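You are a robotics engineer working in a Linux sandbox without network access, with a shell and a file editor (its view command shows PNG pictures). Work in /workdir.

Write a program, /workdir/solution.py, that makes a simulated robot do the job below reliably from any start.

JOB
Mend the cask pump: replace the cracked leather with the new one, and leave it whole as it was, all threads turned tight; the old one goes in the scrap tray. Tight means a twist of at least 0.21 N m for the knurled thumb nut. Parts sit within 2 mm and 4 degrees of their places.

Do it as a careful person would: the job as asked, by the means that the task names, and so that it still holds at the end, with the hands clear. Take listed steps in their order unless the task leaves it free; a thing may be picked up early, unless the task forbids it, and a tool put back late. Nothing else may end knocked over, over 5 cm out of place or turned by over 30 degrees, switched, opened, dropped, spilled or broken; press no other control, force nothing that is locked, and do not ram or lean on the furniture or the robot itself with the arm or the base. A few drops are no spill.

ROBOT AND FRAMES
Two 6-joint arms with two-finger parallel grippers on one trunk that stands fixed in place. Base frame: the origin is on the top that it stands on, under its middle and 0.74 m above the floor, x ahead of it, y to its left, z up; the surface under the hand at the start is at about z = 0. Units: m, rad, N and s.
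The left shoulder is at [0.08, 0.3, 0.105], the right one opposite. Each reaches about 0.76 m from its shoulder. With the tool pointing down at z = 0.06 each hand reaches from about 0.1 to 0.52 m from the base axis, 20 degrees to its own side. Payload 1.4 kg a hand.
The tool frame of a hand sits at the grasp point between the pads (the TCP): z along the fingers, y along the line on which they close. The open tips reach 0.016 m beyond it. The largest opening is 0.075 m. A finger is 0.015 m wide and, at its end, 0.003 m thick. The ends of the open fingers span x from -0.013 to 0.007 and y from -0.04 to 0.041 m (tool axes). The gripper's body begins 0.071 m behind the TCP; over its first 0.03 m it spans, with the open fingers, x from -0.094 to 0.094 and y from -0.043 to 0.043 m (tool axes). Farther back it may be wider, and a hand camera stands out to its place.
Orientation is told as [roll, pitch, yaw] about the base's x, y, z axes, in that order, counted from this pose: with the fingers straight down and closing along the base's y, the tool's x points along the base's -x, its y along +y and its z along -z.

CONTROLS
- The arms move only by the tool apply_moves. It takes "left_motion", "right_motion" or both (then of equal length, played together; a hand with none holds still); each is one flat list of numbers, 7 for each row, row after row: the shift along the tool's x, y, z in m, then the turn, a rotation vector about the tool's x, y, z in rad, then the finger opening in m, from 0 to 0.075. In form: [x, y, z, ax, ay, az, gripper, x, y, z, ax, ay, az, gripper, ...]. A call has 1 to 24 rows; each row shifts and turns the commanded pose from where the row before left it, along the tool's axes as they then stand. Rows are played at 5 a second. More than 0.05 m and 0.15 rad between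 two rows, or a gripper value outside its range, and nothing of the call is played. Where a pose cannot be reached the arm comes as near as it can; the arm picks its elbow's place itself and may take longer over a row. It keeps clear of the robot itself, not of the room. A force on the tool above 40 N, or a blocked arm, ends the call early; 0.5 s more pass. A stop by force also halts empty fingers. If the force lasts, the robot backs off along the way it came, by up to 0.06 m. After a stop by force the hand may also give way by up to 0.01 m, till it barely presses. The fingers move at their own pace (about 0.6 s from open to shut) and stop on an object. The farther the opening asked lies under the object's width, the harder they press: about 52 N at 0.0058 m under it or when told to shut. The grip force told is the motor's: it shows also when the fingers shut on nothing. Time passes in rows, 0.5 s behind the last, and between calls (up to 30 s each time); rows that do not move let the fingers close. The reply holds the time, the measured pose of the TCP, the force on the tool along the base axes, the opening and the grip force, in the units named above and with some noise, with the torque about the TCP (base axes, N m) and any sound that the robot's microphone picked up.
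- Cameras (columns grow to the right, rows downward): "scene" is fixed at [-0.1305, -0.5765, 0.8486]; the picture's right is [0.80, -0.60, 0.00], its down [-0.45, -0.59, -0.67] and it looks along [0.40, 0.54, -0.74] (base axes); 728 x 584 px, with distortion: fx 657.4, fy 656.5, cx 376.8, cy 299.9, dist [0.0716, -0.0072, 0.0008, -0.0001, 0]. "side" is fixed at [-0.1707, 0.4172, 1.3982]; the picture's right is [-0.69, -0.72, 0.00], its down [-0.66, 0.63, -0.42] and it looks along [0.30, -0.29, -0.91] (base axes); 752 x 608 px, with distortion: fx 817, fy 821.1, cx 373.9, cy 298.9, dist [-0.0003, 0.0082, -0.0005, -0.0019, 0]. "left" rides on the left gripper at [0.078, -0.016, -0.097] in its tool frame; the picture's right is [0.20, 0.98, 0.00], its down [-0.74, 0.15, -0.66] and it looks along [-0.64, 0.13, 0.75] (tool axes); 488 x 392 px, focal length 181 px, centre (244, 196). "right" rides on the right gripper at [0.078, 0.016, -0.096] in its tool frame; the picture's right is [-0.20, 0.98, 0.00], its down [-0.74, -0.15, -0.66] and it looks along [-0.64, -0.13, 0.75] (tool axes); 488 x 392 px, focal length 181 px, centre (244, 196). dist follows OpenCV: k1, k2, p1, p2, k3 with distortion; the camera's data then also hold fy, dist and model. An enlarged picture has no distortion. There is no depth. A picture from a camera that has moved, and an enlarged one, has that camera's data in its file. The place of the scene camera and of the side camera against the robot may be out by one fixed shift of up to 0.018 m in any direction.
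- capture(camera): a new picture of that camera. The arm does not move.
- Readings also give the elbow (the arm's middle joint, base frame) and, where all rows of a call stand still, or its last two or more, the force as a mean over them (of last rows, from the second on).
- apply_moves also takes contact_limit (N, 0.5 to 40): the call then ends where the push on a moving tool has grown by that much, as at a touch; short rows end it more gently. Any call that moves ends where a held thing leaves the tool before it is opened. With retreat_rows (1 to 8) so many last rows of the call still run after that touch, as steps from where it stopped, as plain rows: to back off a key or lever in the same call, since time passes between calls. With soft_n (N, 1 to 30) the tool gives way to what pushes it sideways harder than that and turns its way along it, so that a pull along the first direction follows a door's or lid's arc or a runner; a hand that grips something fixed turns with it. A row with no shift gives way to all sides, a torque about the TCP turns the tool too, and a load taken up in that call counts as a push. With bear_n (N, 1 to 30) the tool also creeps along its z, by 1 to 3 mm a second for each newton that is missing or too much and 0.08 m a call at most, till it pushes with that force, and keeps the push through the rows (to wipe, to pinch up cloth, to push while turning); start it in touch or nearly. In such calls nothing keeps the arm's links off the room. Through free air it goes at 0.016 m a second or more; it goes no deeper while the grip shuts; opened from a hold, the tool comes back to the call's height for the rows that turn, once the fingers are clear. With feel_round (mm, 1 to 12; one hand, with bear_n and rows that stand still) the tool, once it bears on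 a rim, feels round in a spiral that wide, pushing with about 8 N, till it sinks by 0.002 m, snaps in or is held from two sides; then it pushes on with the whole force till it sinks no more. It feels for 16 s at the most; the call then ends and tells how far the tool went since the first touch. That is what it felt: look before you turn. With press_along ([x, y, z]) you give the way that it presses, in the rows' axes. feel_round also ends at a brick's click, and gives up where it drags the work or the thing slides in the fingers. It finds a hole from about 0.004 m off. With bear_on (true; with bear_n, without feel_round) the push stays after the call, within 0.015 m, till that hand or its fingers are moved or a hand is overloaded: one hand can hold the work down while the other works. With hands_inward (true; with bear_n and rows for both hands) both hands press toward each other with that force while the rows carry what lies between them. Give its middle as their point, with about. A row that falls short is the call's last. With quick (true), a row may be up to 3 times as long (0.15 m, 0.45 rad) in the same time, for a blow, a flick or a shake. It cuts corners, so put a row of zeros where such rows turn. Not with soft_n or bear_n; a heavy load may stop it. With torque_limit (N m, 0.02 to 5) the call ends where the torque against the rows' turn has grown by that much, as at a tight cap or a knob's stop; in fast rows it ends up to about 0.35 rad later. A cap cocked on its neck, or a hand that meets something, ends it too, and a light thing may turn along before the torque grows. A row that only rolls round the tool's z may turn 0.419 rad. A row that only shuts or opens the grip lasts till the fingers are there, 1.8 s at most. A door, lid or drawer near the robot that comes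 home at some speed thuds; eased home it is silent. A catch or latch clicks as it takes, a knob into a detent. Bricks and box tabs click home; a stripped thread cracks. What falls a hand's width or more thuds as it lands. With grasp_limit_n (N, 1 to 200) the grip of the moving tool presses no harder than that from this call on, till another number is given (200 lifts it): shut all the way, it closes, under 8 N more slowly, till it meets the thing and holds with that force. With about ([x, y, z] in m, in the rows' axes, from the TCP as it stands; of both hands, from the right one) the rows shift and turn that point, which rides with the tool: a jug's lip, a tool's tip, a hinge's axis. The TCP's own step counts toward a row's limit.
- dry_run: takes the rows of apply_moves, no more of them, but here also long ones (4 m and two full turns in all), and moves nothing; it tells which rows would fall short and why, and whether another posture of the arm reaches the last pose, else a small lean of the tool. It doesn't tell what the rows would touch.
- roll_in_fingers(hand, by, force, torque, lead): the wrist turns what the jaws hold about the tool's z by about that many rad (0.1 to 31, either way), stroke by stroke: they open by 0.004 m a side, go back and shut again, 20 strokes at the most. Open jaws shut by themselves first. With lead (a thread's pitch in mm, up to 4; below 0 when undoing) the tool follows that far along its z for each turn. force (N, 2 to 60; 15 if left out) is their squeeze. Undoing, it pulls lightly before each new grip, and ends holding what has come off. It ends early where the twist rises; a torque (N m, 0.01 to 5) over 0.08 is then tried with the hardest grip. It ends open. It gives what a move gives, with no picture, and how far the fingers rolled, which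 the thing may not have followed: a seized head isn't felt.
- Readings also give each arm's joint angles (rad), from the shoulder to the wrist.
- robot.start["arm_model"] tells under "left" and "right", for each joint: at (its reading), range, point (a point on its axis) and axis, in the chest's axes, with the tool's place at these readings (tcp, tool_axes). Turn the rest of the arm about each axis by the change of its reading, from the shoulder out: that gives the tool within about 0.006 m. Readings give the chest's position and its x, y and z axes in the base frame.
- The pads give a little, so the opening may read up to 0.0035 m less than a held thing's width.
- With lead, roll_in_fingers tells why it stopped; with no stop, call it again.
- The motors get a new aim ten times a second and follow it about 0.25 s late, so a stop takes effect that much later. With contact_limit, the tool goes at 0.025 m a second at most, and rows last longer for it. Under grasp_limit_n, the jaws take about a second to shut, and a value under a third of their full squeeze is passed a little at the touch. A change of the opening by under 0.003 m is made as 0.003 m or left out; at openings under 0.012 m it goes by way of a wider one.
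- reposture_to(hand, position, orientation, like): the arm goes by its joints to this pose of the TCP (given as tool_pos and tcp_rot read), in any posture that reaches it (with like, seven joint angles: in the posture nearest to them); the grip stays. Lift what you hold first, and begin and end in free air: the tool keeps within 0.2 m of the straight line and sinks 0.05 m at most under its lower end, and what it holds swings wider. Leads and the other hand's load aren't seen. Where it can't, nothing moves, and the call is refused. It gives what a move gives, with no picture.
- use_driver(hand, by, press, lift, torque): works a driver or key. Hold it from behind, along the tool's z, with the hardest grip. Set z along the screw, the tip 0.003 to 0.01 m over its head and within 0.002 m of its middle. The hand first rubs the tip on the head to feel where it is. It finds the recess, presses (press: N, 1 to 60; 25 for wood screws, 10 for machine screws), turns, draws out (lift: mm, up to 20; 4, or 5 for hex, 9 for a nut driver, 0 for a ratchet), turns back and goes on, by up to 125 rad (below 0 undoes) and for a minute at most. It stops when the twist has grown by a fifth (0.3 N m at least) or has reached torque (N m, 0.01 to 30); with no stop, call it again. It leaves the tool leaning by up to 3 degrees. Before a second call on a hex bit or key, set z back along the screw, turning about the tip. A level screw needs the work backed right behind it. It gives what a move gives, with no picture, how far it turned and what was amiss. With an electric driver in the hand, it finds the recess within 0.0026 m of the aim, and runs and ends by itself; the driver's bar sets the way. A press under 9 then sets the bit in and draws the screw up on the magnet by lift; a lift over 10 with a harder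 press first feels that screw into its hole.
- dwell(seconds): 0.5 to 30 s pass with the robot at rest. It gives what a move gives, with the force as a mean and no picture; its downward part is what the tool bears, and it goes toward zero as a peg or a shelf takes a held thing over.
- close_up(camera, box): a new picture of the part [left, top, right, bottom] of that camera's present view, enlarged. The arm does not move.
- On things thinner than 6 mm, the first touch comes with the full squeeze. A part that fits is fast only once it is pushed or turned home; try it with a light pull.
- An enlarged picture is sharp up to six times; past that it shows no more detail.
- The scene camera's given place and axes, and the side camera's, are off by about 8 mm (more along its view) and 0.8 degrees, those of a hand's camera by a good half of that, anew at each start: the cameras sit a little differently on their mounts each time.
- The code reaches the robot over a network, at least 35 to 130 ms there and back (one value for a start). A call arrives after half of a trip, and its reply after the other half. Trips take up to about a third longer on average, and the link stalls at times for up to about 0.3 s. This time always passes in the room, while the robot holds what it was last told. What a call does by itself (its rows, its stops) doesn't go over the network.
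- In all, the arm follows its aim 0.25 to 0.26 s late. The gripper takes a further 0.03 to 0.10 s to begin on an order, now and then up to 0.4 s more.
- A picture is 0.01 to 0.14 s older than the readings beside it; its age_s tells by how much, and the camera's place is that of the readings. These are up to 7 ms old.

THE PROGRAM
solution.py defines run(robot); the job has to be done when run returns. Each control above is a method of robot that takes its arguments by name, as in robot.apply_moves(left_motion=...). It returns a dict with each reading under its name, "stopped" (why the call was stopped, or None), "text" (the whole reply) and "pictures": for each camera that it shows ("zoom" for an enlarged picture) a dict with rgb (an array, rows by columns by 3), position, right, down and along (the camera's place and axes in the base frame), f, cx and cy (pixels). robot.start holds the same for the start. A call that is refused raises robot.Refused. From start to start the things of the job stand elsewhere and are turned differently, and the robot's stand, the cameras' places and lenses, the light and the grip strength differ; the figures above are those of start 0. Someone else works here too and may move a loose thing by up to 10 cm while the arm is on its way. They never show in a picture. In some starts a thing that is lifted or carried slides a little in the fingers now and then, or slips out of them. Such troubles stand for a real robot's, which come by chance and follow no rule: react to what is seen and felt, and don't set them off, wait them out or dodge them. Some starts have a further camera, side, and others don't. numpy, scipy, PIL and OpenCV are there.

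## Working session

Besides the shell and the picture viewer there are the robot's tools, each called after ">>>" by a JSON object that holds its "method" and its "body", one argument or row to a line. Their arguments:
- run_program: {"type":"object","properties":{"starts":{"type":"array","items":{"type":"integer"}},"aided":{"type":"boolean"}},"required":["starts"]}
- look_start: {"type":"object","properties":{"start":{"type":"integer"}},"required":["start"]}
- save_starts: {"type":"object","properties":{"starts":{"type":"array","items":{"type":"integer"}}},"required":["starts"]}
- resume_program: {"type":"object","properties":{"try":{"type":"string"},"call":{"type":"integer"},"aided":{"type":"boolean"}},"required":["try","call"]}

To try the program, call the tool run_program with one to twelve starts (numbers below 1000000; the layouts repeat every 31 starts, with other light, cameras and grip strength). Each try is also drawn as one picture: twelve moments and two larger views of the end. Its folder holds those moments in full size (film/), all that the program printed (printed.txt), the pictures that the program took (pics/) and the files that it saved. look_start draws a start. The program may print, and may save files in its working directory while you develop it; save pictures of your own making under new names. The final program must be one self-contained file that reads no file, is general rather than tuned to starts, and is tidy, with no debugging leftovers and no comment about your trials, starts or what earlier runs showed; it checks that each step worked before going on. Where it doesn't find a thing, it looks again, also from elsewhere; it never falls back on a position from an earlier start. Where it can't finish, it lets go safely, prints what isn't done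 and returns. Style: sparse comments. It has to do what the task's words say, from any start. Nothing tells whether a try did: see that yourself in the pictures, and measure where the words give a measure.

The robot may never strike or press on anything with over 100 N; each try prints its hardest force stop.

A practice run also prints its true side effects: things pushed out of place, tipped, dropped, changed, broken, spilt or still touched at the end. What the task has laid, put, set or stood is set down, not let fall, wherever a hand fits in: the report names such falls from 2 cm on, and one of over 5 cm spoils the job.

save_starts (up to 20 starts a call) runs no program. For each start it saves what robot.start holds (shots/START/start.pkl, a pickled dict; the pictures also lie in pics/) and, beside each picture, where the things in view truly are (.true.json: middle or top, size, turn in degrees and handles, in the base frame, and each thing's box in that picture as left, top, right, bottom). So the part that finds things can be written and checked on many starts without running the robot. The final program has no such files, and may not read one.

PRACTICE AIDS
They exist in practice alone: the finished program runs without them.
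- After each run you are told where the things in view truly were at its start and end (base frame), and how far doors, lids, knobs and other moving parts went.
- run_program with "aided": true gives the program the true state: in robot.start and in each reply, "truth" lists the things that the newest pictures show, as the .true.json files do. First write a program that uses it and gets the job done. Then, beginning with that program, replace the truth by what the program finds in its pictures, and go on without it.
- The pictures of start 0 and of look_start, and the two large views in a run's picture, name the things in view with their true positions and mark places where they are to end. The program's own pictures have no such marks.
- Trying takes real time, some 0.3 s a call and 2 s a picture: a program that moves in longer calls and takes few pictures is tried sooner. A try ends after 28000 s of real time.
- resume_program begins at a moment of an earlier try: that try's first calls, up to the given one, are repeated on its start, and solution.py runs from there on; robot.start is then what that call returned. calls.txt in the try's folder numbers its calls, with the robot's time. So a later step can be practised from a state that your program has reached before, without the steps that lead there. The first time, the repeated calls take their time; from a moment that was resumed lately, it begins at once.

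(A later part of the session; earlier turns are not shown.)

```bash
cd /workdir && wc -l src/*.py && cat src/h_hand.py
```

```text
  114 src/a_geom.py
  246 src/b_vision.py
   94 src/c_shapes.py
   67 src/d_kin.py
  244 src/e_arm.py
  293 src/f_world.py
  298 src/g_find.py
  298 src/h_hand.py
  333 src/i_job.py
 1987 total


# ---------------------------------------------------------------- taking and placing

ANY_TILT = np.array([15, 0, 30, 40, 45, -15, -30, -35, -42]) * DEG


def any_way_round(T):
    return [T @ spin(angle) for angle in AROUND]


class Handler(Finder):
    def grip(self, arm, thing, T, squeeze=None):
        arm.move(T)
        arm.settle(T, tries=4)
        if gap(T, arm.tool())[2] > 0.0008 and not thing.over_pump():  # the fingertips stand on the table
            arm.move(raised(arm.tool(), 0.0006))
        least = (0.8 if thing.upright() else 0.45) * thing.width - 0.002
        arm.set_grip(least - 0.005, grasp_limit_n=squeeze or thing.squeeze)
        if not least < arm.width < thing.width + 0.004:
            log("width", arm.width)
            raise Lost(thing, "isn't between the fingers")
        thing.give(arm)

    def let_go(self, arm, opening):
        arm.bear(0.0)
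        if arm.held:
            arm.held.give(None)
        arm.set_grip(opening, grasp_limit_n=200)
        if arm.rows_played > 150:
            arm.take_command()

    def withdraw(self, arm, thing):
        arm.move(raised(arm.tool(), 0.003), rest=0)
        arm.move(arm.tool() @ thing.approach, 0.008)

    def check_place(self, arm, thing, sigma, margin):
        """Looks at a thing that should stand within about sigma of where it is thought to be."""
        loose, tip = (0.0015, 0.04) if thing.over_pump() else (0.0003, 0.005)
        doubt = thing.resting(sigma, 0.03 if thing.upright() else 0.15, loose, tip)
        if not any(self.look(arm, {thing: doubt}, thing.surround(margin * scale)) for scale in (1, 0.7)):
            raise Lost(thing, "isn't where it should be")

    def pick(self, arm, thing, grasp, squeeze=None):
        self.rest(arm.partner)
        thing.width = thing.span(grasp, thing.T)
        tool = thing.T @ grasp
        openings = np.minimum(thing.opening() + np.array([16, 8, 0]) * MM, OPEN)
        room, arm.grip = max(((self.room(arm, arm.solve(tool), width, thing, 0.003), width) for width in openings), key=SCORE)
        azimuth = heading(np.cross(tool[:3, 1], UP))
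        tilt = -np.arctan2(tool[2, 0], -tool[2, 2])

        def check(sigma, margin):
            self.check_place(arm, thing, sigma, margin)
            turn = 0 if abs(thing.T[2, 2]) > 0.9 else gap(tool, thing.T @ grasp)[5]
            fresh = thing.grasp(azimuth + turn, tilt, thing.T)
            if fresh is None or self.room(arm, arm.solve(thing.T @ fresh), ignore=thing) < room - 0.008:
                raise Lost(thing, "has moved")
            return thing.T @ fresh

        lookout = raised(tool @ thing.approach, 0.4 * thing.size)
        self.travel(arm, lookout if self.ease(arm, [lookout]) > 0 else tool @ thing.approach)
        self.travel(arm, check(0.008, 0.05) @ thing.approach)
        arm.move(check(0.003, 0.035) @ shift(z=-0.005), 0.006)
        self.grip(arm, thing, check(0.0015, 0.03), squeeze)

    def lift(self, thing):
        arm = thing.hand
        goal = raised(arm.tool(), thing.clearance)
        arm.bear(thing.weight)
        arm.move(goal, 0.003)
        self.check_hold(thing)
        if gap(arm.tool(), goal)[2] > 0.4 * thing.clearance and arm.settle(goal, 0.003) > 0.4 * thing.clearance:
            arm.move(raised(goal, -thing.clearance), 0.003)
            raise Lost(thing, "sticks")

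    def check_hold(self, thing):
        if thing.hand.width < thing.hand.grip + 0.002:
            thing.hand.lose()

    def ease_at(self, arm, thing, grasp, place):
        T, width = place @ grasp, thing.span(grasp, place)
        ease = self.ease(arm, [T, raised(T, thing.clearance), T @ thing.approach], width + SPARE, thing)
        return min(ease, self.ease(arm, [T], width, thing)) if ease > 0 else ease

    def best_place(self, arm, thing, grasp, places):
        best = (-1.0, None)
        for place in places:
            best = max(best, (self.ease_at(arm, thing, grasp, place), place), key=SCORE)
            if best[0] > 0.95:
                break
        return best

    def takes(self, thing, T, arms, tilts):
        """The arms and grasps with which a thing can be taken from T, the easiest first."""
        azimuths = AROUND + (heading(T[:3, 2]) if abs(T[2, 2]) < 0.99 else 0)
        grasps = [thing.grasp(azimuth, tilt, T) for tilt in tilts for azimuth in azimuths]
        options = []
        for grasp, arm in product([grasp for grasp in grasps if grasp is not None], arms):
            comfort = 1 - 0.1 * norm((arm.solve(T @ grasp) - REST)[4:])
            options.append((self.ease_at(arm, thing, grasp, T) * comfort * self.whim(), arm, grasp))
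        return sorted((option for option in options if option[0] > 0), key=SCORE, reverse=True)

    def allowed(self, thing, arm, grasp):
        """Near a shoulder the robot is asked, too."""
        if norm(thing.T[:3, 3] - self.foot_near(thing.T[:3, 3])) > 0.24:
            return True
        near, there = (arm.solve(thing.T @ grasp @ T) for T in (thing.approach, np.eye(4)))
        return arm.allows([*np.linspace(arm.joints(), near, 12), *np.linspace(near, there, 4)])

    def any_takes(self, thing):
        """The takes at any tilt; if need be the hand comes close to what stands around, or brushes the leaflet."""
        for self.berth in BERTH - np.arange(4) * 12 * MM:
            options = [option for option in self.takes(thing, thing.T, self.arms, ANY_TILT) if self.allowed(thing, *option[1:])]
            if sum(map(SCORE, options)) > 1.5:
                break
        self.berth = BERTH
        if not options:
            raise OutOfReach(thing, "lies where no hand can take it")
        return options

    def take(self, thing, places, arms, tilts):
        """Takes an upright thing in the easiest way that brings it to one of the places, if there is any."""
        best = (0.0, None, None)
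        for ease, arm, grasp in self.takes(thing, thing.T, arms, tilts)[:16 * thing.upright()]:
            if ease > 1.05 * best[0] and self.allowed(thing, arm, grasp):
                best = max(best, (ease * self.best_place(arm, thing, grasp, places)[0], arm, grasp), key=SCORE)
        ease, arm, grasp = best
        if arm:
            log("take", thing.name, arm.name, round(ease, 2), round(heading(grasp[:3, 2]) / DEG), round(180 - lean(grasp) / DEG))
            self.pick(arm, thing, grasp)
            self.lift(thing)
        return ease > 0

    def shunt(self, thing):
        """Takes a thing however it lies and sets it down in a better way."""
        if not thing.upright():
            return self.swing_up(thing) if thing.weight else self.turn_up(thing)
        if not self.take(thing, self.free_places(thing), self.arms, thing.tilts):
            _, arm, grasp = self.any_takes(thing)[0]
            log("take anyhow", thing.name, arm.name, round(_, 2), round(180 - lean(grasp) / DEG))
            self.pick(arm, thing, grasp)
            self.lift(thing)
        return self.park(thing)

    def fetch(self, thing):
        """Takes a thing up for its errand."""
        for _ in range(6):
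            if self.take(thing, *thing.errand):
                return
            self.shunt(thing)
        raise Trouble(f"no hand can bring the {thing.name} to its place")

    def turning_places(self, arm, thing):
        """Free places on the table along whose x axis the hand can lean far both ways, with their ease."""
        options = []
        for point, across in product(self.free_points(thing, 0), (-80, -70, 70, 80)):
            if norm(point - arm.foot()) < 0.36:
                place = shift(*point) @ spin(heading(point - arm.foot()) + across * DEG)
                poses = [place @ aimed(UP * height, 0, tilt * DEG) for tilt in (45, -35) for height in (0.025, 0.05)]
                options.append((self.ease(arm, poses + [T @ thing.approach for T in poses[::2]], OPEN, thing, 0.02), place))
        options.sort(key=lambda option: 0.5 * norm(option[1][:3, 3] - thing.middle()) - option[0])
        return [option for option in options[:3] if option[0] > 0]

    def turn_up(self, thing):
        """Sets a fallen thing down so that it leans less, or at least so that the next grip can bring that about."""
        sites = [option for arm in self.arms for option in self.turning_places(arm, thing)]
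        best = (-np.inf, None, None, None)
        takes = [(1.0, thing.hand, inv(thing.T))] if thing.hand else self.any_takes(thing)
        for (ease, arm, grasp), tilt in product(takes, range(-55, 60, 5)):
            turned = thing.touching(aimed(np.zeros(3), 0, tilt * DEG) @ inv(grasp))
            rest, askew = lean(thing.settled(turned)), abs(grasp[2, 1])
            fall = abs(lean(turned) - rest)
            worth = -rest - fall - 0.5 * askew * (1 - askew)
            if fall > (3 if askew > 0.2 else 17 if rest > DEG else 90) * DEG:
                continue
            for (room, site), half in product(sites, (0, np.pi)):
                if worth + 0.4 * min(ease, room) > best[0]:
                    place = site @ spin(half - heading(turned[:3, 2] + [0.01, 0, 0])) @ turned
                    least = min(ease, room, self.ease_at(arm, thing, grasp, place))
                    if least > 0:
                        best = max(best, (worth + 0.4 * least, arm, grasp, place), key=SCORE)
        _, arm, grasp, place = best
        if arm is None:
            raise OutOfReach(thing, "lies where no hand can take it")
        log("turn up", thing.name, arm.name, round(lean(thing.T) / DEG), round(lean(place) / DEG), round(180 - lean(thing.T @ grasp) / DEG), round(grasp[2, 1], 1), place[:3, 3] * 1000)
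        if not thing.hand:
            self.pick(arm, thing, grasp)
            self.lift(thing)
        self.put(thing, thing.touching(place @ grasp @ thing.T))

    def swing_up(self, thing):
        """Lifts a heavy fallen thing by its head in so light a grip that it comes to hang upright."""
        rise = 1.25 * thing.holds[1][1]
        options = [(min(ease, self.ease_at(arm, thing, grasp, raised(thing.T, rise))), arm, grasp)
                   for ease, arm, grasp in self.any_takes(thing)]
        ease, arm, grasp = max(options, key=SCORE, default=(0, None, None))
        if ease <= 0:
            raise OutOfReach(thing, "lies where no hand can take it")
        log("swing up", arm.name, round(ease, 2), round(180 - lean(thing.T @ grasp) / DEG))
        self.pick(arm, thing, grasp, 2 * thing.weight)
        goal = raised(arm.tool(), rise)
        arm.bear(thing.weight / 2)
        arm.move(goal, 0.004)
        arm.bear(thing.weight)
        self.check_hold(thing)
        arm.set_grip(arm.grip, grasp_limit_n=thing.squeeze)
        up, axis, pads = arm.tool()[2], thing.T[:3, 2], thing.T @ shift(z=thing.holds[1][1])
        hanging = [moved(pads, np.r_[0, 0, 0, 0, heading(axis[::2]) - heading(up[::2]) + angle, 0]) @ inv(pads) @ thing.T
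                   for angle in (0, 0.25, -0.25, 0.5, -0.5, 0.8, -0.8, 1.1, -1.1)]
        for thing.T in hanging + hanging[:1]:
            if self.look(arm, {thing: thing.play(0.004)}, thing.surround(0.05)):
                break
        self.park(thing)

    def hover(self, thing, place):
        """Brings a held thing over its place and finds how it sits in the fingers."""
        arm = thing.hand
        for _ in range(3):
            self.travel(arm, raised(place, thing.clearance) @ inv(thing.T))
            self.check_hold(thing)
            if not self.look(arm, {thing: thing.play(0.002)}, thing.surround(0.035)):
                self.look(arm, {thing: thing.play(thing.size / 20)}, thing.surround(0.025))
            if norm(gap(raised(place, thing.clearance), thing.pose())[:3]) < 0.005:
                break

    def lower(self, thing, place, slack=0.0012):
        """Lowers a held thing into its place, feeling round where a rim holds it up; tells whether it got there."""
        arm, T = thing.hand, raised(place, -0.003) @ inv(thing.T)
        arm.move(T, 0.002)
        for radius in (0.0012, 0.0024):
            log("lowered", thing.name, gap(place, thing.pose()) * 1000, arm.force)
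            if thing.pose()[2, 3] > place[2, 3] + slack:
                arm.follow([arm.solve(shift(radius * np.cos(a), radius * np.sin(a), -0.002) @ T) for a in AROUND[::2]] + [arm.solve(T)])
        return thing.pose()[2, 3] < place[2, 3] + slack

    def leave(self, thing, place):
        """Lets go of a thing that has been set down, and sees how it stands."""
        arm = thing.hand
        self.let_go(arm, thing.opening())
        thing.T = thing.settled(shift(*gap(place, thing.T)[:2]) @ place, apply(place, thing.points)[:, 2].min())
        self.withdraw(arm, thing)
        self.check_place(arm, thing, 0.0025, 0.03)

    def turned_for(self, thing, place):
        """The place for a held round thing, turned so that the hand gets there most easily."""
        place = self.best_place(thing.hand, thing, inv(thing.T), any_way_round(place))[1]
        if place is None:
            raise Trouble(f"the {thing.name} can't be brought to its place")
        return place

    def put(self, thing, place):
        arm = thing.hand
        self.hover(thing, place)
        arm.move(raised(place, 0.008) @ inv(thing.T), 0.005)
        self.look(arm, {thing: thing.play(0.001)}, thing.surround(0.03))
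        on_pump = place[2, 3] > SEAT_Z - MM
        if on_pump:
            arm.settle(raised(place, 0.006) @ inv(thing.T), 0.0006)
        self.lower(thing, place, 0.0012 if on_pump else 0.01)
        self.leave(thing, place)

    def foot_near(self, point):
        return self.nearest_arms(point)[0].foot()

    def free_points(self, thing, berth):
        """Points of the table that have room for a thing and give the arms' ways a berth, the nearest first."""
        ends = [(arm.foot(), np.zeros(3)) for arm in self.arms]
        ends += [(self.foot_near(t.T[:3, 3]), t.T[:3, 3]) for t in (self.tray, self.new) if t.hand is None]
        ways, here = np.vstack([np.linspace(a, b, 20) for a, b in ends]), thing.pose()[:3, 3]
        points = apply(self.mast.T, list(product(np.arange(0.16, 0.53, 0.025), np.arange(-0.4, 0.41, 0.025), [0])))
        beyond_pump = np.maximum(points @ self.mast.T[:3, 0] + 0.04, 0)
        for point in points[np.argsort(cdist([here], points)[0] + beyond_pump)]:
            ball = np.r_[point + UP * 0.01, thing.size / 3 + 0.05][None]
            if (norm(point - self.foot_near(point)) > 0.22 and cdist([point], ways).min() >= berth
                    and all(distance(ball, t.solids, t.pose(), 0.1) > 0.03 * (t is self.leaflet) for t in self.known(thing))):
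                yield point

    def free_places(self, thing):
        held = heading(inv(thing.T)[:3, 2]) if thing.hand else 0
        return [shift(*point) @ spin(heading(point - self.foot_near(point)) - held + turn * DEG)
                for point in self.free_points(thing, 0.13 * (thing is self.barrel)) for turn in (0, -30, 30)]

    def park(self, thing):
        """Sets a held thing down where it is easy to take for its errand."""
        best = (0.0, None)
        for place in self.free_places(thing):
            ease = self.ease_at(thing.hand, thing, inv(thing.T), place)
            if ease > best[0] + 0.1:
                handy = self.takes(thing, place, *thing.errand[1:])
                best = max(best, (ease * (0.1 + 0.3 * sum(map(SCORE, handy[:3]))), place), key=SCORE)
            if best[0] > 0.85:
                break
        if best[1] is None:
            self.turn_up(thing)
        else:
            self.put(thing, best[1])
            thing.parked = True
```

```bash
cd /workdir && cat src/f_world.py
```

```text
# ---------------------------------------------------------------- the things and the room between them

AROUND = np.arange(-180, 180, 15) * DEG
STUDS = [shift(0, s * STUD_Y, NUT_Z) for s in SIGNS]
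SPARE, BERTH = 14 * MM, 20 * MM
REST = np.array([-0.1, -0.7, 1.8, 1.2, np.pi / 2, 0])


class Thing:
    """`T` is its pose in the pump's frame or, while `hand` holds it, in that tool's.

    marks: colour, height on its axis and radius of the patches by which it is spotted
    rests: its lean, and the side that is down, in each way that it can lie (degrees)
    rights: the lean from which it falls upright (degrees)
    holds: width, height on its axis and depth of the grip: when it stands, and when it has fallen
    homes: its places on the pump
    errand: the places where it has to go, and the arms and tilts that may bring it there
    proof: the share of its outline that a search has to find
    """
    marks, rests, holds, homes = [], [(0, 0)], [], []
    weight, squeeze, rights, yaws, proof, approach = 0.0, 200, 25, 12, 0.6, shift(z=-0.035)

    def __init__(self, name, solids, **traits):
        self.name, self.solids, self.T, self.hand = name, solids, None, None
        self.missing, self.parked, self.errand = False, False, None
        self.width = self.holds[0][0] if self.holds else 0.0
        self.points = np.vstack([solid.points[::3] for solid in solids])
        self.size = np.ptp(self.points, axis=0).max()
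        vars(self).update(traits)

    def pose(self):
        return self.T if self.hand is None else self.hand.tool() @ self.T

    def shape(self):
        return self.solids

    def upright(self):
        return lean(self.pose()) < 25 * DEG

    def over_pump(self):
        return self.pose()[2, 3] > SEAT_Z - 0.01

    def sits(self, place, within=0.0018):
        return self.hand is None and norm(gap(place, self.T)[:3]) < within and lean(self.T) < 20 * within

    def middle(self, T=None):
        return apply(self.pose() if T is None else T, UP * self.marks[0][1] * MM)

    def touching(self, T, floor=0.0):
        return raised(T, floor - apply(T, self.points)[:, 2].min())

    def settled(self, T, floor=0.0):
        """How it comes to rest when it is let go at T."""
        rests = [angle * DEG for angle, _ in self.rests if (angle == 0) == (lean(T) < self.rights * DEG)]
        turn = min((rest - lean(T) for rest in rests), key=abs, default=0.0)
        axis, middle = np.cross(UP, T[:3, 2]), self.middle(T)
        return self.touching(pose(rot(axis * turn / (norm(axis) + 1e-12)), middle) @ shift(*-middle) @ T, floor)

    def faint(self, T):
        """Steel that stands at right angles to the table mirrors it."""
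        return -1 if T[2, 3] > SEAT_Z else LOOKS.index("steel" if abs(T[2, 2]) > 0.7 else "steel face")

    def opening(self):
        return min(self.width + SPARE, OPEN)

    def grasp(self, azimuth, tilt, T=np.eye(4)):
        """The tool's pose in the thing's frame, for the thing at T; None where the hand doesn't fit it."""
        _, height, depth = self.holds[lean(T) > 25 * DEG]
        point = apply(T, UP * height)
        tool = aimed(point - UP * min(depth, 0.85 * (point - apply(T, self.points))[:, 2].max()), azimuth, tilt)
        across, axis = tool[:3, 1], T[:3, 2]
        if abs(across @ axis) < 0.2 or lean(T) < 25 * DEG:
            tool = moved(tool, np.r_[0, 0, 0, np.cross(axis, across) * (across @ axis)])
        grasp = inv(T) @ tool @ shift(-0.0057 * np.clip(tilt / (38 * DEG), -1, 1), 0, -0.0125)
        width = self.span(grasp, T) + SPARE
        return grasp if width < OPEN and distance(hand_balls(width), self.solids, inv(grasp), 0.01) > 0 else None

    def span(self, grasp, T):
        return np.ptp(self.points @ grasp[:3, 1]) if abs(grasp[2, 1]) > 0.2 else self.holds[lean(T) > 25 * DEG][0]

    @staticmethod
    def doubt(frame, *sigmas):
        J = np.array([gap(np.eye(4), frame @ nudge(x) @ inv(frame)) for x in np.eye(6) * 1e-6]).T / 1e-6
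        return J @ spread(*sigmas) @ J.T

    def play(self, sigma):
        """The doubt about a held thing: it slides along the pads, and swings and rolls between them."""
        return self.doubt(inv(self.T) @ shift(0.003, 0, 0.009), sigma, 0.0005, sigma,
                          0.006 + 4 * sigma, 40 * sigma, 0.006 + 4 * sigma) + spread([0] * 5, 15 * sigma)

    def resting(self, sigma, turn=0.02, loose=0.0002, tip=0.005, T=None):
        """The doubt about a thing on a level top: along it, about the vertical, in height and in lean."""
        frame = pose((self.pose() if T is None else T)[:3, :3].T, self.middle(np.eye(4)))
        return self.doubt(frame, sigma, sigma, loose, tip, tip, turn)

    def surround(self, margin):
        points = apply(self.pose(), self.points)
        return box((points.min(0) + points.max(0)) / 2, *np.ptp(points, axis=0) / 2 + margin)

    def give(self, hand):
        self.T = self.pose() if hand is None else inv(hand.tool()) @ self.pose()
        if self.hand:
            self.hand.held = None
        if hand:
            hand.held = self
        self.hand, self.parked = hand, False


class Nut(Thing):
    marks, rests = [("steel", 12, 13)], [(0, 0), (180, 0), (90, 0), (46, 0)]
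    holds = [(0.027, 0.011, 0.009), (0.027, 0.011, 0.012)]
    homes = [raised(stud, z * MM) for stud in STUDS for z in (2, 7)]
    tilts, clearance, proof = np.array([42, 30, 18]) * DEG, 0.014, 0.64


class Leather(Thing):
    rests, holds = [(0, 0), (180, 0)], [(0.021, 0.0135, 0.005), (0.058, 0.0025, 0.006)]
    homes, squeeze, rights = [shift(z=SEAT_Z)], 20, 78
    tilts, clearance = np.array([30, 20, 40]) * DEG, 0.032

    def shape(self):
        """It is narrower between the jaws."""
        if self.hand is None:
            return self.solids
        across = self.T[1, :3]
        squash = np.eye(3) - np.outer(across, across) * np.clip(0.73 * (1 - (self.hand.width + MM) / self.width), 0, 0.12)
        return [Solid(solid.points @ squash / MM, LOOKS[solid.look]) for solid in self.solids]


class Barrel(Thing):
    marks = [("brass", 60, 30)]
    rests = [(0, 0), (91, 0), *((a, s * b) for a, b in ((63, 161), (106, 128), (115, 90)) for s in SIGNS)]
    holds = [(0.054, 0.105, 0.019), (0.054, 0.105, 0.016)]
    homes, weight = [shift(z=FLANGE_Z), shift(z=STUD_TOP - 0.004)], 5.8
    tilts, clearance, approach = np.array([55, 45, 65]) * DEG, 0.035, shift(z=-0.052)


def distance(balls, solids, T, enough):
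    P = apply(inv(T), balls[:, :3])
    for solid in solids:
        near = np.linalg.norm(P - solid.middle, axis=1) - balls[:, 3] < solid.radius + enough
        if near.any():
            enough = min(enough, ((P[near] @ solid.planes[:, :3].T + solid.planes[:, 3]).max(1) - balls[near, 3]).min())
    return enough


def between(A, B):
    return (cdist(A[:, :3], B[:, :3]) - A[:, 3:] - B[:, 3]).min()


class World:
    def __init__(self, robot):
        self.arms = left, right = [Arm(robot, name) for name in ("left", "right")]
        left.partner, right.partner = right, left
        self.cameras = [Camera(robot, name) for name in ("side", "scene") if name in robot.start["pictures"]]
        self.base, self.mast = Thing("pump's foot", BASE), Thing("mast", MAST, T=np.eye(4))
        self.barrel, self.nuts = Barrel("barrel", BARREL), [Nut("nut", NUT) for _ in STUDS]
        self.old = Leather("cracked leather", LEATHERS["cracked"], marks=[("cracked", 5, 27)])
        self.new = Leather("new leather", LEATHERS["leather"], marks=[("leather", 5, 27)])
        self.tray = Thing("tray", TRAY, marks=[("tray", 12, 55)])
        self.leaflet = Thing("leaflet", LEAFLET)
        self.mishaps, self.berth, self.rng = 0, BERTH, np.random.default_rng(0)
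        self.things = [self.base, self.barrel, *self.nuts, self.old, self.new, self.tray, self.leaflet, self.mast]

    def known(self, *but):
        return [thing for thing in self.things if thing.T is not None and not thing.missing and thing not in but]

    def whim(self):
        """A factor that mixes up the choices once the same step has gone wrong more than once."""
        return 1 - self.rng.uniform() * np.clip(0.15 * (self.mishaps - 1), 0, 0.9)

    def room(self, arm, joints, width=None, ignore=None, enough=0.04, partner=None):
        """The least distance from an arm, and from what it holds, to everything else."""
        hand, links = arm.balls(joints, width)
        if arm.held and arm.held is not ignore:
            points = apply(arm.tool(joints=joints) @ arm.held.T, arm.held.points)
            hand = np.vstack([hand, np.c_[points, np.zeros(len(points))]])
        balls = np.vstack([hand, links[5:]])
        own = between(hand, links[:5]) - 0.003
        other = between(balls, np.vstack(arm.partner.balls(partner))) - max(self.berth, 0)
        table = (hand[:, 2] - hand[:, 3] + 0.004 * (hand[:, 3] < 0.003)).min()  # the fingertips may touch it
        least = min(enough, table, 4 * own, other)
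        for thing in self.known(ignore, arm.held):
            extra = {self.leaflet: self.berth, self.mast: max(self.berth, 0)}.get(thing, 0.0)
            least = distance(balls, thing.solids, thing.pose(), least + extra) - extra
        return least

    def ease(self, arm, poses, width=None, ignore=None, enough=0.005, partner=REST):
        """From 0 to 1, how freely an arm takes all these poses with the other at rest; below 0 it can't."""
        joints = [arm.solve(T) for T in poses]
        reach = min((joint_room(q - arm.error[6:12]) - 0.06) / 0.4 for q in joints)
        if reach <= 0:
            return -1.0
        room = min(self.room(arm, q, width, ignore, enough, partner) for q in joints) / enough
        return min(reach, 1.0) * room if room > 0 else -1.0

    def routes(self, arm, goal):
        start = arm.joints()
        ends = [(q, self.room(arm, q) - 0.003) for q in (start, goal)]
        rng = self.rng

        def leg(a, b):
            path = np.linspace(a, b, int(norm((b - a) * LEVERS) / 0.012) + 2)[1:]
            for q in path[rng.permutation(len(path))]:
                need = min(wish, *(room + wish * 6 * norm((q - end) * LEVERS) for end, room in ends))
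                if self.room(arm, q) < need:
                    return None
            return list(path)

        for wish in (0.025, 0.012, 0.004):
            path = leg(start, goal)
            if path:
                yield path
            reached = ([(start, [])], [(goal, [])])
            for k in range(240):
                wide = 0.1 + k / 300
                via = start + (goal - start) * rng.uniform() + wide * (rng.normal(size=6) * 0.6 + [0, -0.7, 0, 0, 0, 0])
                if joint_room(via) < 0.1:
                    continue
                for side in (0, 1):
                    path = leg(reached[side][0][0], via)
                    if path:
                        reached[side].append((via, path))
                        far, rest = min(reached[1 - side], key=lambda r: norm((r[0] - via) * LEVERS))
                        link = leg(via, far)
                        if link:
                            whole = [reached[side][0][0], *path, *link, *rest[::-1], reached[1 - side][0][0]]
                            yield whole[::-1] if side else whole

    def travel(self, arm, T):
        path = next(filter(arm.allows, islice(self.routes(arm, arm.solve(T)), 8)), None)
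        if path is None:
            raise Trouble(f"there is no free way for the {arm.name} arm")
        if not arm.follow(path[:2] + path[2:-2:2] + path[-2:]):
            raise Trouble(f"the {arm.name} arm was stopped on its way")

    def rest(self, arm):
        if norm(arm.joints() - REST) > 0.15:
            self.travel(arm, arm.tool(joints=REST))

    def stand_back(self):
        for arm in self.arms:
            self.rest(arm)

    def sights(self, arm, point, reach, room, tilts=(40, 25, 55, 10)):
        """Poses from which the hand's camera looks past the fingers at a point, the best first."""
        options = []
        for (right, down), scale in product(((0, -0.4), (0, -0.7), (0.5, -0.5), (-0.5, -0.5)), (1, 0.82)):
            sight = shift(*-apply(arm.mount, np.array([right, down, 1]) * reach * scale / norm([right, down, 1])))
            for T in (aimed(point, azimuth, tilt * DEG) @ sight for tilt in tilts for azimuth in AROUND):
                ease = self.ease(arm, [T], enough=room, partner=None if arm.partner.held else REST)
                if ease > 0.3:
                    options.append((ease * scale * self.whim() / norm([right, down, 1]), T))
            if len(options) > 8:
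                break
        return [T for _, T in sorted(options, key=SCORE, reverse=True)]

    def look(self, arm, doubts=None, focus=None):
        """Corrects the arm's error and the poses of the doubted things by a picture; tells whether they were seen."""
        doubts = doubts or {}
        picture = arm.picture(focus)
        kept = 0.9 * np.exp(-norm((arm.q - arm.seen_at) * LEVERS) / 0.03)
        fade = np.r_[np.ones(12), [kept] * 6]
        arm.error, arm.doubt, arm.seen_at = arm.error * fade, arm.doubt * np.outer(fade, fade), arm.q
        arm.doubt[12:, 12:] += LOCAL_DOUBT * (1 - kept ** 2)
        things = [self.base, *doubts, *self.known(self.base, self.leaflet, *doubts)]
        parts = [(thing.shape(), thing.T if thing is arm.held else thing.pose()) for thing in things]
        hand, partner = arm.hand(inv(arm.mount)), arm.partner.parts()

        def build(x):
            view = inv(arm.tool(arm.error + x[:18]) @ arm.mount)
            return [(solids, (inv(arm.mount) if thing is arm.held else view) @ (T @ nudge(x[12 + 6 * k:]) if thing in doubts else T))
                    for k, (thing, (solids, T)) in enumerate(zip(things, parts))] + [(s, view @ T) for s, T in partner] + hand

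        prior = block_diag(arm.doubt, *doubts.values())
        fit = Fit(picture, build, prior, 1 + len(doubts))
        if fit.worst() < 0.7:
            fit = max(fit, Fit(picture, build, prior, 1 + len(doubts), rough=False), key=lambda fit: fit.hits.sum())
        if fit.worst() < 0.7:
            prior += 10 * block_diag(np.zeros((12, 12)), 2 * LOCAL_DOUBT, *doubts.values())
            wider = Fit(picture, build, prior, 1 + len(doubts))
            if wider.worst() > max(fit.worst() + 0.1, 0.68) and wider.hits.sum() > fit.hits.sum():
                fit = wider
        shares = [fit.quality(k + 1, faint=thing.faint(thing.pose())) for k, thing in enumerate(doubts)]
        seen = min(shares) > 0.55 if doubts else fit.quality() > 0.5
        log_look(arm, fit, doubts, seen)
        if seen:
            arm.error, arm.doubt = arm.error + fit.x[:18], fit.cov[:18, :18]
            for k, thing in enumerate(doubts):
                thing.T = thing.T @ nudge(fit.x[18 + 6 * k:])
        return seen
```

```bash
cd /workdir && cat src/i_job.py
```

```text
# ---------------------------------------------------------------- the nuts

PITCH, THREAD = 1.25 * MM, 7.5 * MM
LEAD = PITCH / (2 * np.pi)
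SHALLOW = 4 * MM  # a seated nut is taken this much higher, so that the fingertips clear the flange
TIGHT = 0.42


class Thread:
    """A nut and its stud. The nut is turned in strokes, with the hand leaning away from the barrel."""

    def __init__(self, job, nut, stud):
        self.job, self.nut, self.stud = job, nut, stud
        self.turned, self.heights, self.idle = 0.0, [0.0], []
        self.arm = self.tilt = self.low = self.high = None

    def plan(self):
        """Chooses the arm, its tilt and the azimuths between which it swings."""
        nut, step, options = self.nut, 5 * DEG, []
        azimuths = heading(-self.stud[:3, 3]) + np.arange(-20, 21) * step
        for arm, tilt in product(self.job.arms, np.array([45, 41, 37]) * DEG):
            eases = [self.job.ease_at(arm, nut, nut.grasp(azimuth, tilt), raised(self.stud, SHALLOW))
                     for azimuth in azimuths]
            options += [((last - first) * np.cbrt(min(eases[first:last + 1])), arm, tilt, azimuths[first], azimuths[last])
                        for last in range(len(azimuths)) for first in range(last - 3)]
        worth, self.arm, self.tilt, self.low, self.high = max(options, key=SCORE)
        if worth <= 0:
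            raise Trouble("no hand can turn a nut")
        nut.errand = any_way_round(self.stud), [self.arm], [self.tilt]
        log("strokes", self.arm.name, round(self.tilt / DEG), round(self.low / DEG), round(self.high / DEG), round(worth, 1))

    def on_stud(self):
        T = self.nut.pose()
        return NUT_Z - 0.01 < T[2, 3] < STUD_TOP - 0.002 and norm(gap(self.stud, T)[:2]) < 0.005 and lean(T) < 8 * DEG

    def height(self):
        """How far the nut is above its seat, by the newest pictures and the turns since."""
        return float(np.median(self.heights[-7:])) + LEAD * self.turned

    def axis(self):
        return raised(self.stud, min(self.height(), THREAD))

    def level(self):
        return raised(self.stud, np.clip(self.height(), SHALLOW, THREAD))

    def sight(self):
        nut = self.nut
        nut.T = raised(self.stud, nut.T[2, 3] - NUT_Z)
        if self.job.look(self.arm, {nut: spread(0.0003, 0.0003, 0.001, [0.01] * 3)}, nut.surround(0.035)):
            self.heights.append(nut.T[2, 3] - NUT_Z - LEAD * self.turned)
            return True
        return False

    def grip(self, azimuth):
        """Takes the nut anew, from wherever the hand is."""
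        job, arm, nut = self.job, self.arm, self.nut
        grasp, nut.width = nut.grasp(azimuth, self.tilt), nut.holds[0][0]
        if nut.hand:
            job.let_go(arm, nut.opening())
            nut.T = self.axis()
            swing = np.linspace(azimuth + wrap(heading(arm.tool()[:3, 2]) - azimuth), azimuth, 13)
            arm.follow([arm.solve(raised(self.level(), 0.003) @ nut.grasp(a, self.tilt)) for a in swing])
        else:
            job.rest(arm.partner)
            arm.grip, nut.T = nut.opening(), self.axis()
            job.travel(arm, self.level() @ grasp @ nut.approach)
            job.look(arm)
            arm.move(self.level() @ grasp @ nut.approach, rest=0)
            arm.move(self.level() @ grasp @ shift(z=-0.005), 0.006)
        if not (self.sight() or self.sight()):
            raise Lost(nut, "isn't seen on its stud")
        nut.T = self.axis()
        job.grip(arm, nut, self.level() @ grasp)

    def turn(self, angle, rise=0.0, **options):
        """Turns the held nut; gives the clockwise twist that it then takes."""
        arm, nut, start = self.arm, self.nut, self.nut.pose()
        start[:3, 3] = self.axis()[:3, 3]
        parts = np.linspace(0, 1, int(abs(angle) / (7 * DEG)) + 4)[1:]
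        done = arm.follow([arm.solve(moved(start, np.r_[UP * rise * t, UP * angle * t]) @ inv(nut.T)) for t in parts], 0, **options)
        self.turned += gap(start, nut.pose())[5]
        twist = (arm.torque + np.cross(arm.tool()[:3, 3] - start[:3, 3], arm.force))[2] if done else np.inf
        log("turn", round(angle / DEG), round(self.turned / DEG), "twist", round(twist, 2), gap(self.stud, nut.pose())[:3] * 1000, arm.force, "h", round(self.height() * 1000, 2), round((self.heights[-1] + LEAD * self.turned) * 1000, 2))
        return twist

    def comes_off(self):
        """Pulls lightly at the nut and looks whether it has come up."""
        arm, nut, start = self.arm, self.nut, self.arm.tool()
        arm.move(raised(start, self.axis()[2, 3] + 0.018 - nut.pose()[2, 3]), 0.003)
        self.job.look(arm, {nut: nut.play(0.001)}, nut.surround(0.035) - UP * 0.01)
        rise = gap(self.axis(), nut.pose())[2]
        log("pull", round(rise * 1000, 1), arm.force)
        if rise < 0.0045:
            arm.move(start, 0.005, rest=0)
        return rise >= 0.0045

    def strokes(self):
        return range(int(2 * THREAD / LEAD / (self.high - self.low)))

    def unscrew(self):
        self.heights = [self.nut.pose()[2, 3] - NUT_Z - LEAD * self.turned]
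        for _ in self.strokes():
            self.grip(self.low)
            self.turn(self.high - self.low, 0.002)
            if self.height() > THREAD - 0.6 * MM and self.comes_off():
                self.job.lift(self.nut)
                return
        raise Trouble("a nut doesn't come off")

    def set_on(self):
        job, arm, nut = self.job, self.arm, self.nut
        job.fetch(nut)
        top = raised(self.stud, STUD_TOP - NUT_Z) @ spin(self.high - heading(inv(nut.T)[:3, 2]))
        job.hover(nut, top)
        for _ in range(6):
            arm.move(raised(top, 0.004) @ inv(nut.T), 0.003)
            job.look(arm, {nut: nut.play(0.001)}, nut.surround(0.025) - UP * 0.015)
            arm.settle(raised(top, 0.002) @ inv(nut.T), 0.0005, point=nut.T)
            if job.lower(nut, raised(top, NUT_Z + THREAD - STUD_TOP), 0.0025):
                self.turned, self.heights = 0.0, [THREAD]
                return
        raise Trouble("a nut doesn't go over its stud")

    def run_down(self):
        """Sets the nut on and turns it until it nearly touches the flange."""
        self.plan()
        if self.on_stud():
            self.heights = [self.nut.T[2, 3] - NUT_Z - LEAD * self.turned]
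            self.grip(self.high)
        else:
            self.set_on()
        binds = 0
        for _ in self.strokes():
            twist = self.turn(self.low - self.high, -0.001, push=2.0 * (self.height() > THREAD - 1.5 * PITCH), torque_limit=0.5)
            self.idle.append(twist)
            binds = binds + 1 if twist > TIGHT else 0
            if self.height() < (1.5 if binds else 0.6) * MM:
                self.leave()
                return
            if binds > 1:
                self.unscrew()
                raise Trouble("a nut binds on its thread")
            self.grip(self.high)
        raise Trouble("a nut doesn't run down its stud")

    def tighten(self):
        """Gives the nut a quarter turn or so in small steps; tells whether it got tight."""
        goal, enough = self.turned - 70 * DEG, TIGHT + np.clip(np.median(self.idle), 0, 0.15)
        for _ in range(4):
            self.grip(self.high)
            for _ in range(30):
                twist = self.turn(-7 * DEG)
                if twist > enough:
                    self.leave()
                    return twist < np.inf
                if wrap(heading(self.arm.tool()[:3, 2]) - self.low) < 4 * DEG:
                    break
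            if self.turned < goal:
                break
        self.leave()
        return False

    def leave(self):
        self.job.let_go(self.arm, self.nut.opening())
        self.nut.T = self.axis()
        self.job.withdraw(self.arm, self.nut)


# ---------------------------------------------------------------- the job

TRIES = 12


class Job(Handler):
    def __init__(self, robot):
        super().__init__(robot)
        self.robot = robot
        self.threads = [Thread(self, nut, stud) for nut, stud in zip(self.nuts, STUDS)]
        self.barrel.errand = self.barrel.homes[:1], self.arms, self.barrel.tilts
        self.old.errand = [], self.arms, self.old.tilts
        self.new.errand = any_way_round(self.new.homes[0]), self.arms, self.new.tilts

    def set_aside(self, thing):
        for _ in range(5):
            if thing.parked and thing.upright():
                return
            self.shunt(thing)
        raise Trouble(f"the {thing.name} doesn't come to stand on the table")

    def take_off_nuts(self):
        for thread in self.threads:
            if thread.on_stud():
                thread.plan()
                thread.unscrew()
                self.park(thread.nut)
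            with suppress(OutOfReach):  # there is more room once the barrel is off
                self.set_aside(thread.nut)

    def take_off_barrel(self):
        for thing in (*filter(Thing.over_pump, self.nuts), self.barrel):
            self.set_aside(thing)
        self.old.T = self.old.homes[0]
        for nut in self.nuts:
            self.set_aside(nut)

    def in_tray(self):
        return (np.abs(apply(inv(self.tray.T) @ self.old.T, self.old.points)) < (0.056, 0.071, 0.034)).all()

    def scrap_old_leather(self):
        old, tray = self.old, self.tray
        if not self.in_tray():
            old.errand = any_way_round(raised(tray.T, TRAY_FLOOR)), self.arms, old.tilts
            self.fetch(old)
            self.hover(old, self.turned_for(old, raised(tray.T, 0.04)))
            if not self.look(old.hand, {tray: tray.resting(0.008, 0.05)}):
                self.find(tray)
            self.put(old, self.turned_for(old, raised(tray.T, TRAY_FLOOR)))
        if not self.in_tray():
            raise Trouble("the cracked leather isn't in the tray")

    def seat_new_leather(self):
        new, seat = self.new, self.new.homes[0]
        if not new.sits(seat):
            self.fetch(new)
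            self.put(new, self.turned_for(new, seat))
        if not new.sits(seat):
            raise Trouble("the new leather doesn't lie flat in its seat")

    def refit_barrel(self):
        barrel, place = self.barrel, self.barrel.homes[0]
        if barrel.sits(place):
            return
        self.set_aside(barrel)
        self.find(self.new)
        self.seat_new_leather()
        self.stand_back()
        self.fetch(barrel)
        arm = barrel.hand
        self.hover(barrel, place)
        watcher = self.face(UP * STUD_TOP, 0.26, [arm.partner])
        above = raised(place, STUD_TOP - FLANGE_Z + 0.004)

        def watch():
            if watcher:
                self.look(watcher, {barrel: spread([0.0015] * 3, [0.025] * 3)}, box(UP * 0.09, 0.05, 0.08, 0.08))

        for _ in range(5):
            for _ in range(5):
                watch()
                miss = gap(above, barrel.pose())
                log("above", miss * 1000, arm.force)
                if norm(miss * [1, 1, 0.3, 0.03, 0.03, STUD_Y]) < 0.0009:
                    break
                if norm(miss[:3]) > 0.003:
                    with arm.learning():
                        arm.move(above @ inv(barrel.T), 0.002)
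                arm.settle(above @ inv(barrel.T), 0.0006, point=barrel.T)
            if self.lower(barrel, raised(above, -0.009), 0.003) and self.lower(barrel, place, 0.003):
                self.leave(barrel, place)
                watch()
                break
            with arm.learning():
                arm.move(raised(above, 0.008) @ inv(barrel.T), 0.003)
        if not barrel.sits(place):
            raise Trouble("the barrel doesn't go down over the studs")

    def put_on_nuts(self):
        for thread in self.threads:
            if not (thread.on_stud() and thread.idle and thread.height() < 1.5 * MM):
                thread.run_down()

    def tighten_nuts(self):
        """In turn, because one nut alone would tip the barrel."""
        running = 0
        for thread in self.threads * 10:
            running = running + 1 if thread.tighten() else 0
            if running == 4:
                return
        raise Trouble("the nuts don't get tight")

    def free_hands(self, lost=None):
        for arm in self.arms:
            thing = arm.held
            if thing and thing is not lost and not any(t.nut is thing and t.on_stud() for t in self.threads):
                self.park(thing)
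            elif thing or (lost and lost.T is not None and norm(gap(arm.tool(), lost.pose())[:3]) < lost.size):
                self.let_go(arm, (thing or lost).opening())
                self.withdraw(arm, thing or lost)

    def persist(self, step):
        """Does a step; after a mishap it frees the hands, finds what was lost and tries again."""
        mishap = None
        for self.mishaps in range(TRIES):
            try:
                if mishap:
                    lost = mishap.thing if isinstance(mishap, Lost) else None
                    self.free_hands(lost)
                    if lost and lost.T is not None:
                        self.find(lost)
                return step()
            except Trouble as trouble:
                print(f"Held up: {trouble}.")
                log_trouble(trouble)
                mishap = trouble
        raise mishap

    def give_up(self):
        """Sets down what the hands hold and draws them back."""
        for _ in range(3):
            with suppress(Trouble):
                self.free_hands()
                self.stand_back()
                return

    def steps(self):
        return [self.survey, self.take_off_nuts, self.take_off_barrel, self.scrap_old_leather, self.seat_new_leather,
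                self.refit_barrel, self.put_on_nuts, self.tighten_nuts, self.stand_back]


def run(robot):
    job = Job(robot)
    steps = job.steps()
    try:
        job.look_round()
        while steps:
            job.persist(steps[0])
            steps.pop(0)
        print("The pump is mended, both nuts are tight and the cracked leather is in the scrap tray.")
    except Exception as trouble:
        print(f"Stopped: {trouble}. Not done: {', '.join(step.__name__.replace('_', ' ') for step in steps)}.")
        job.give_up()
```

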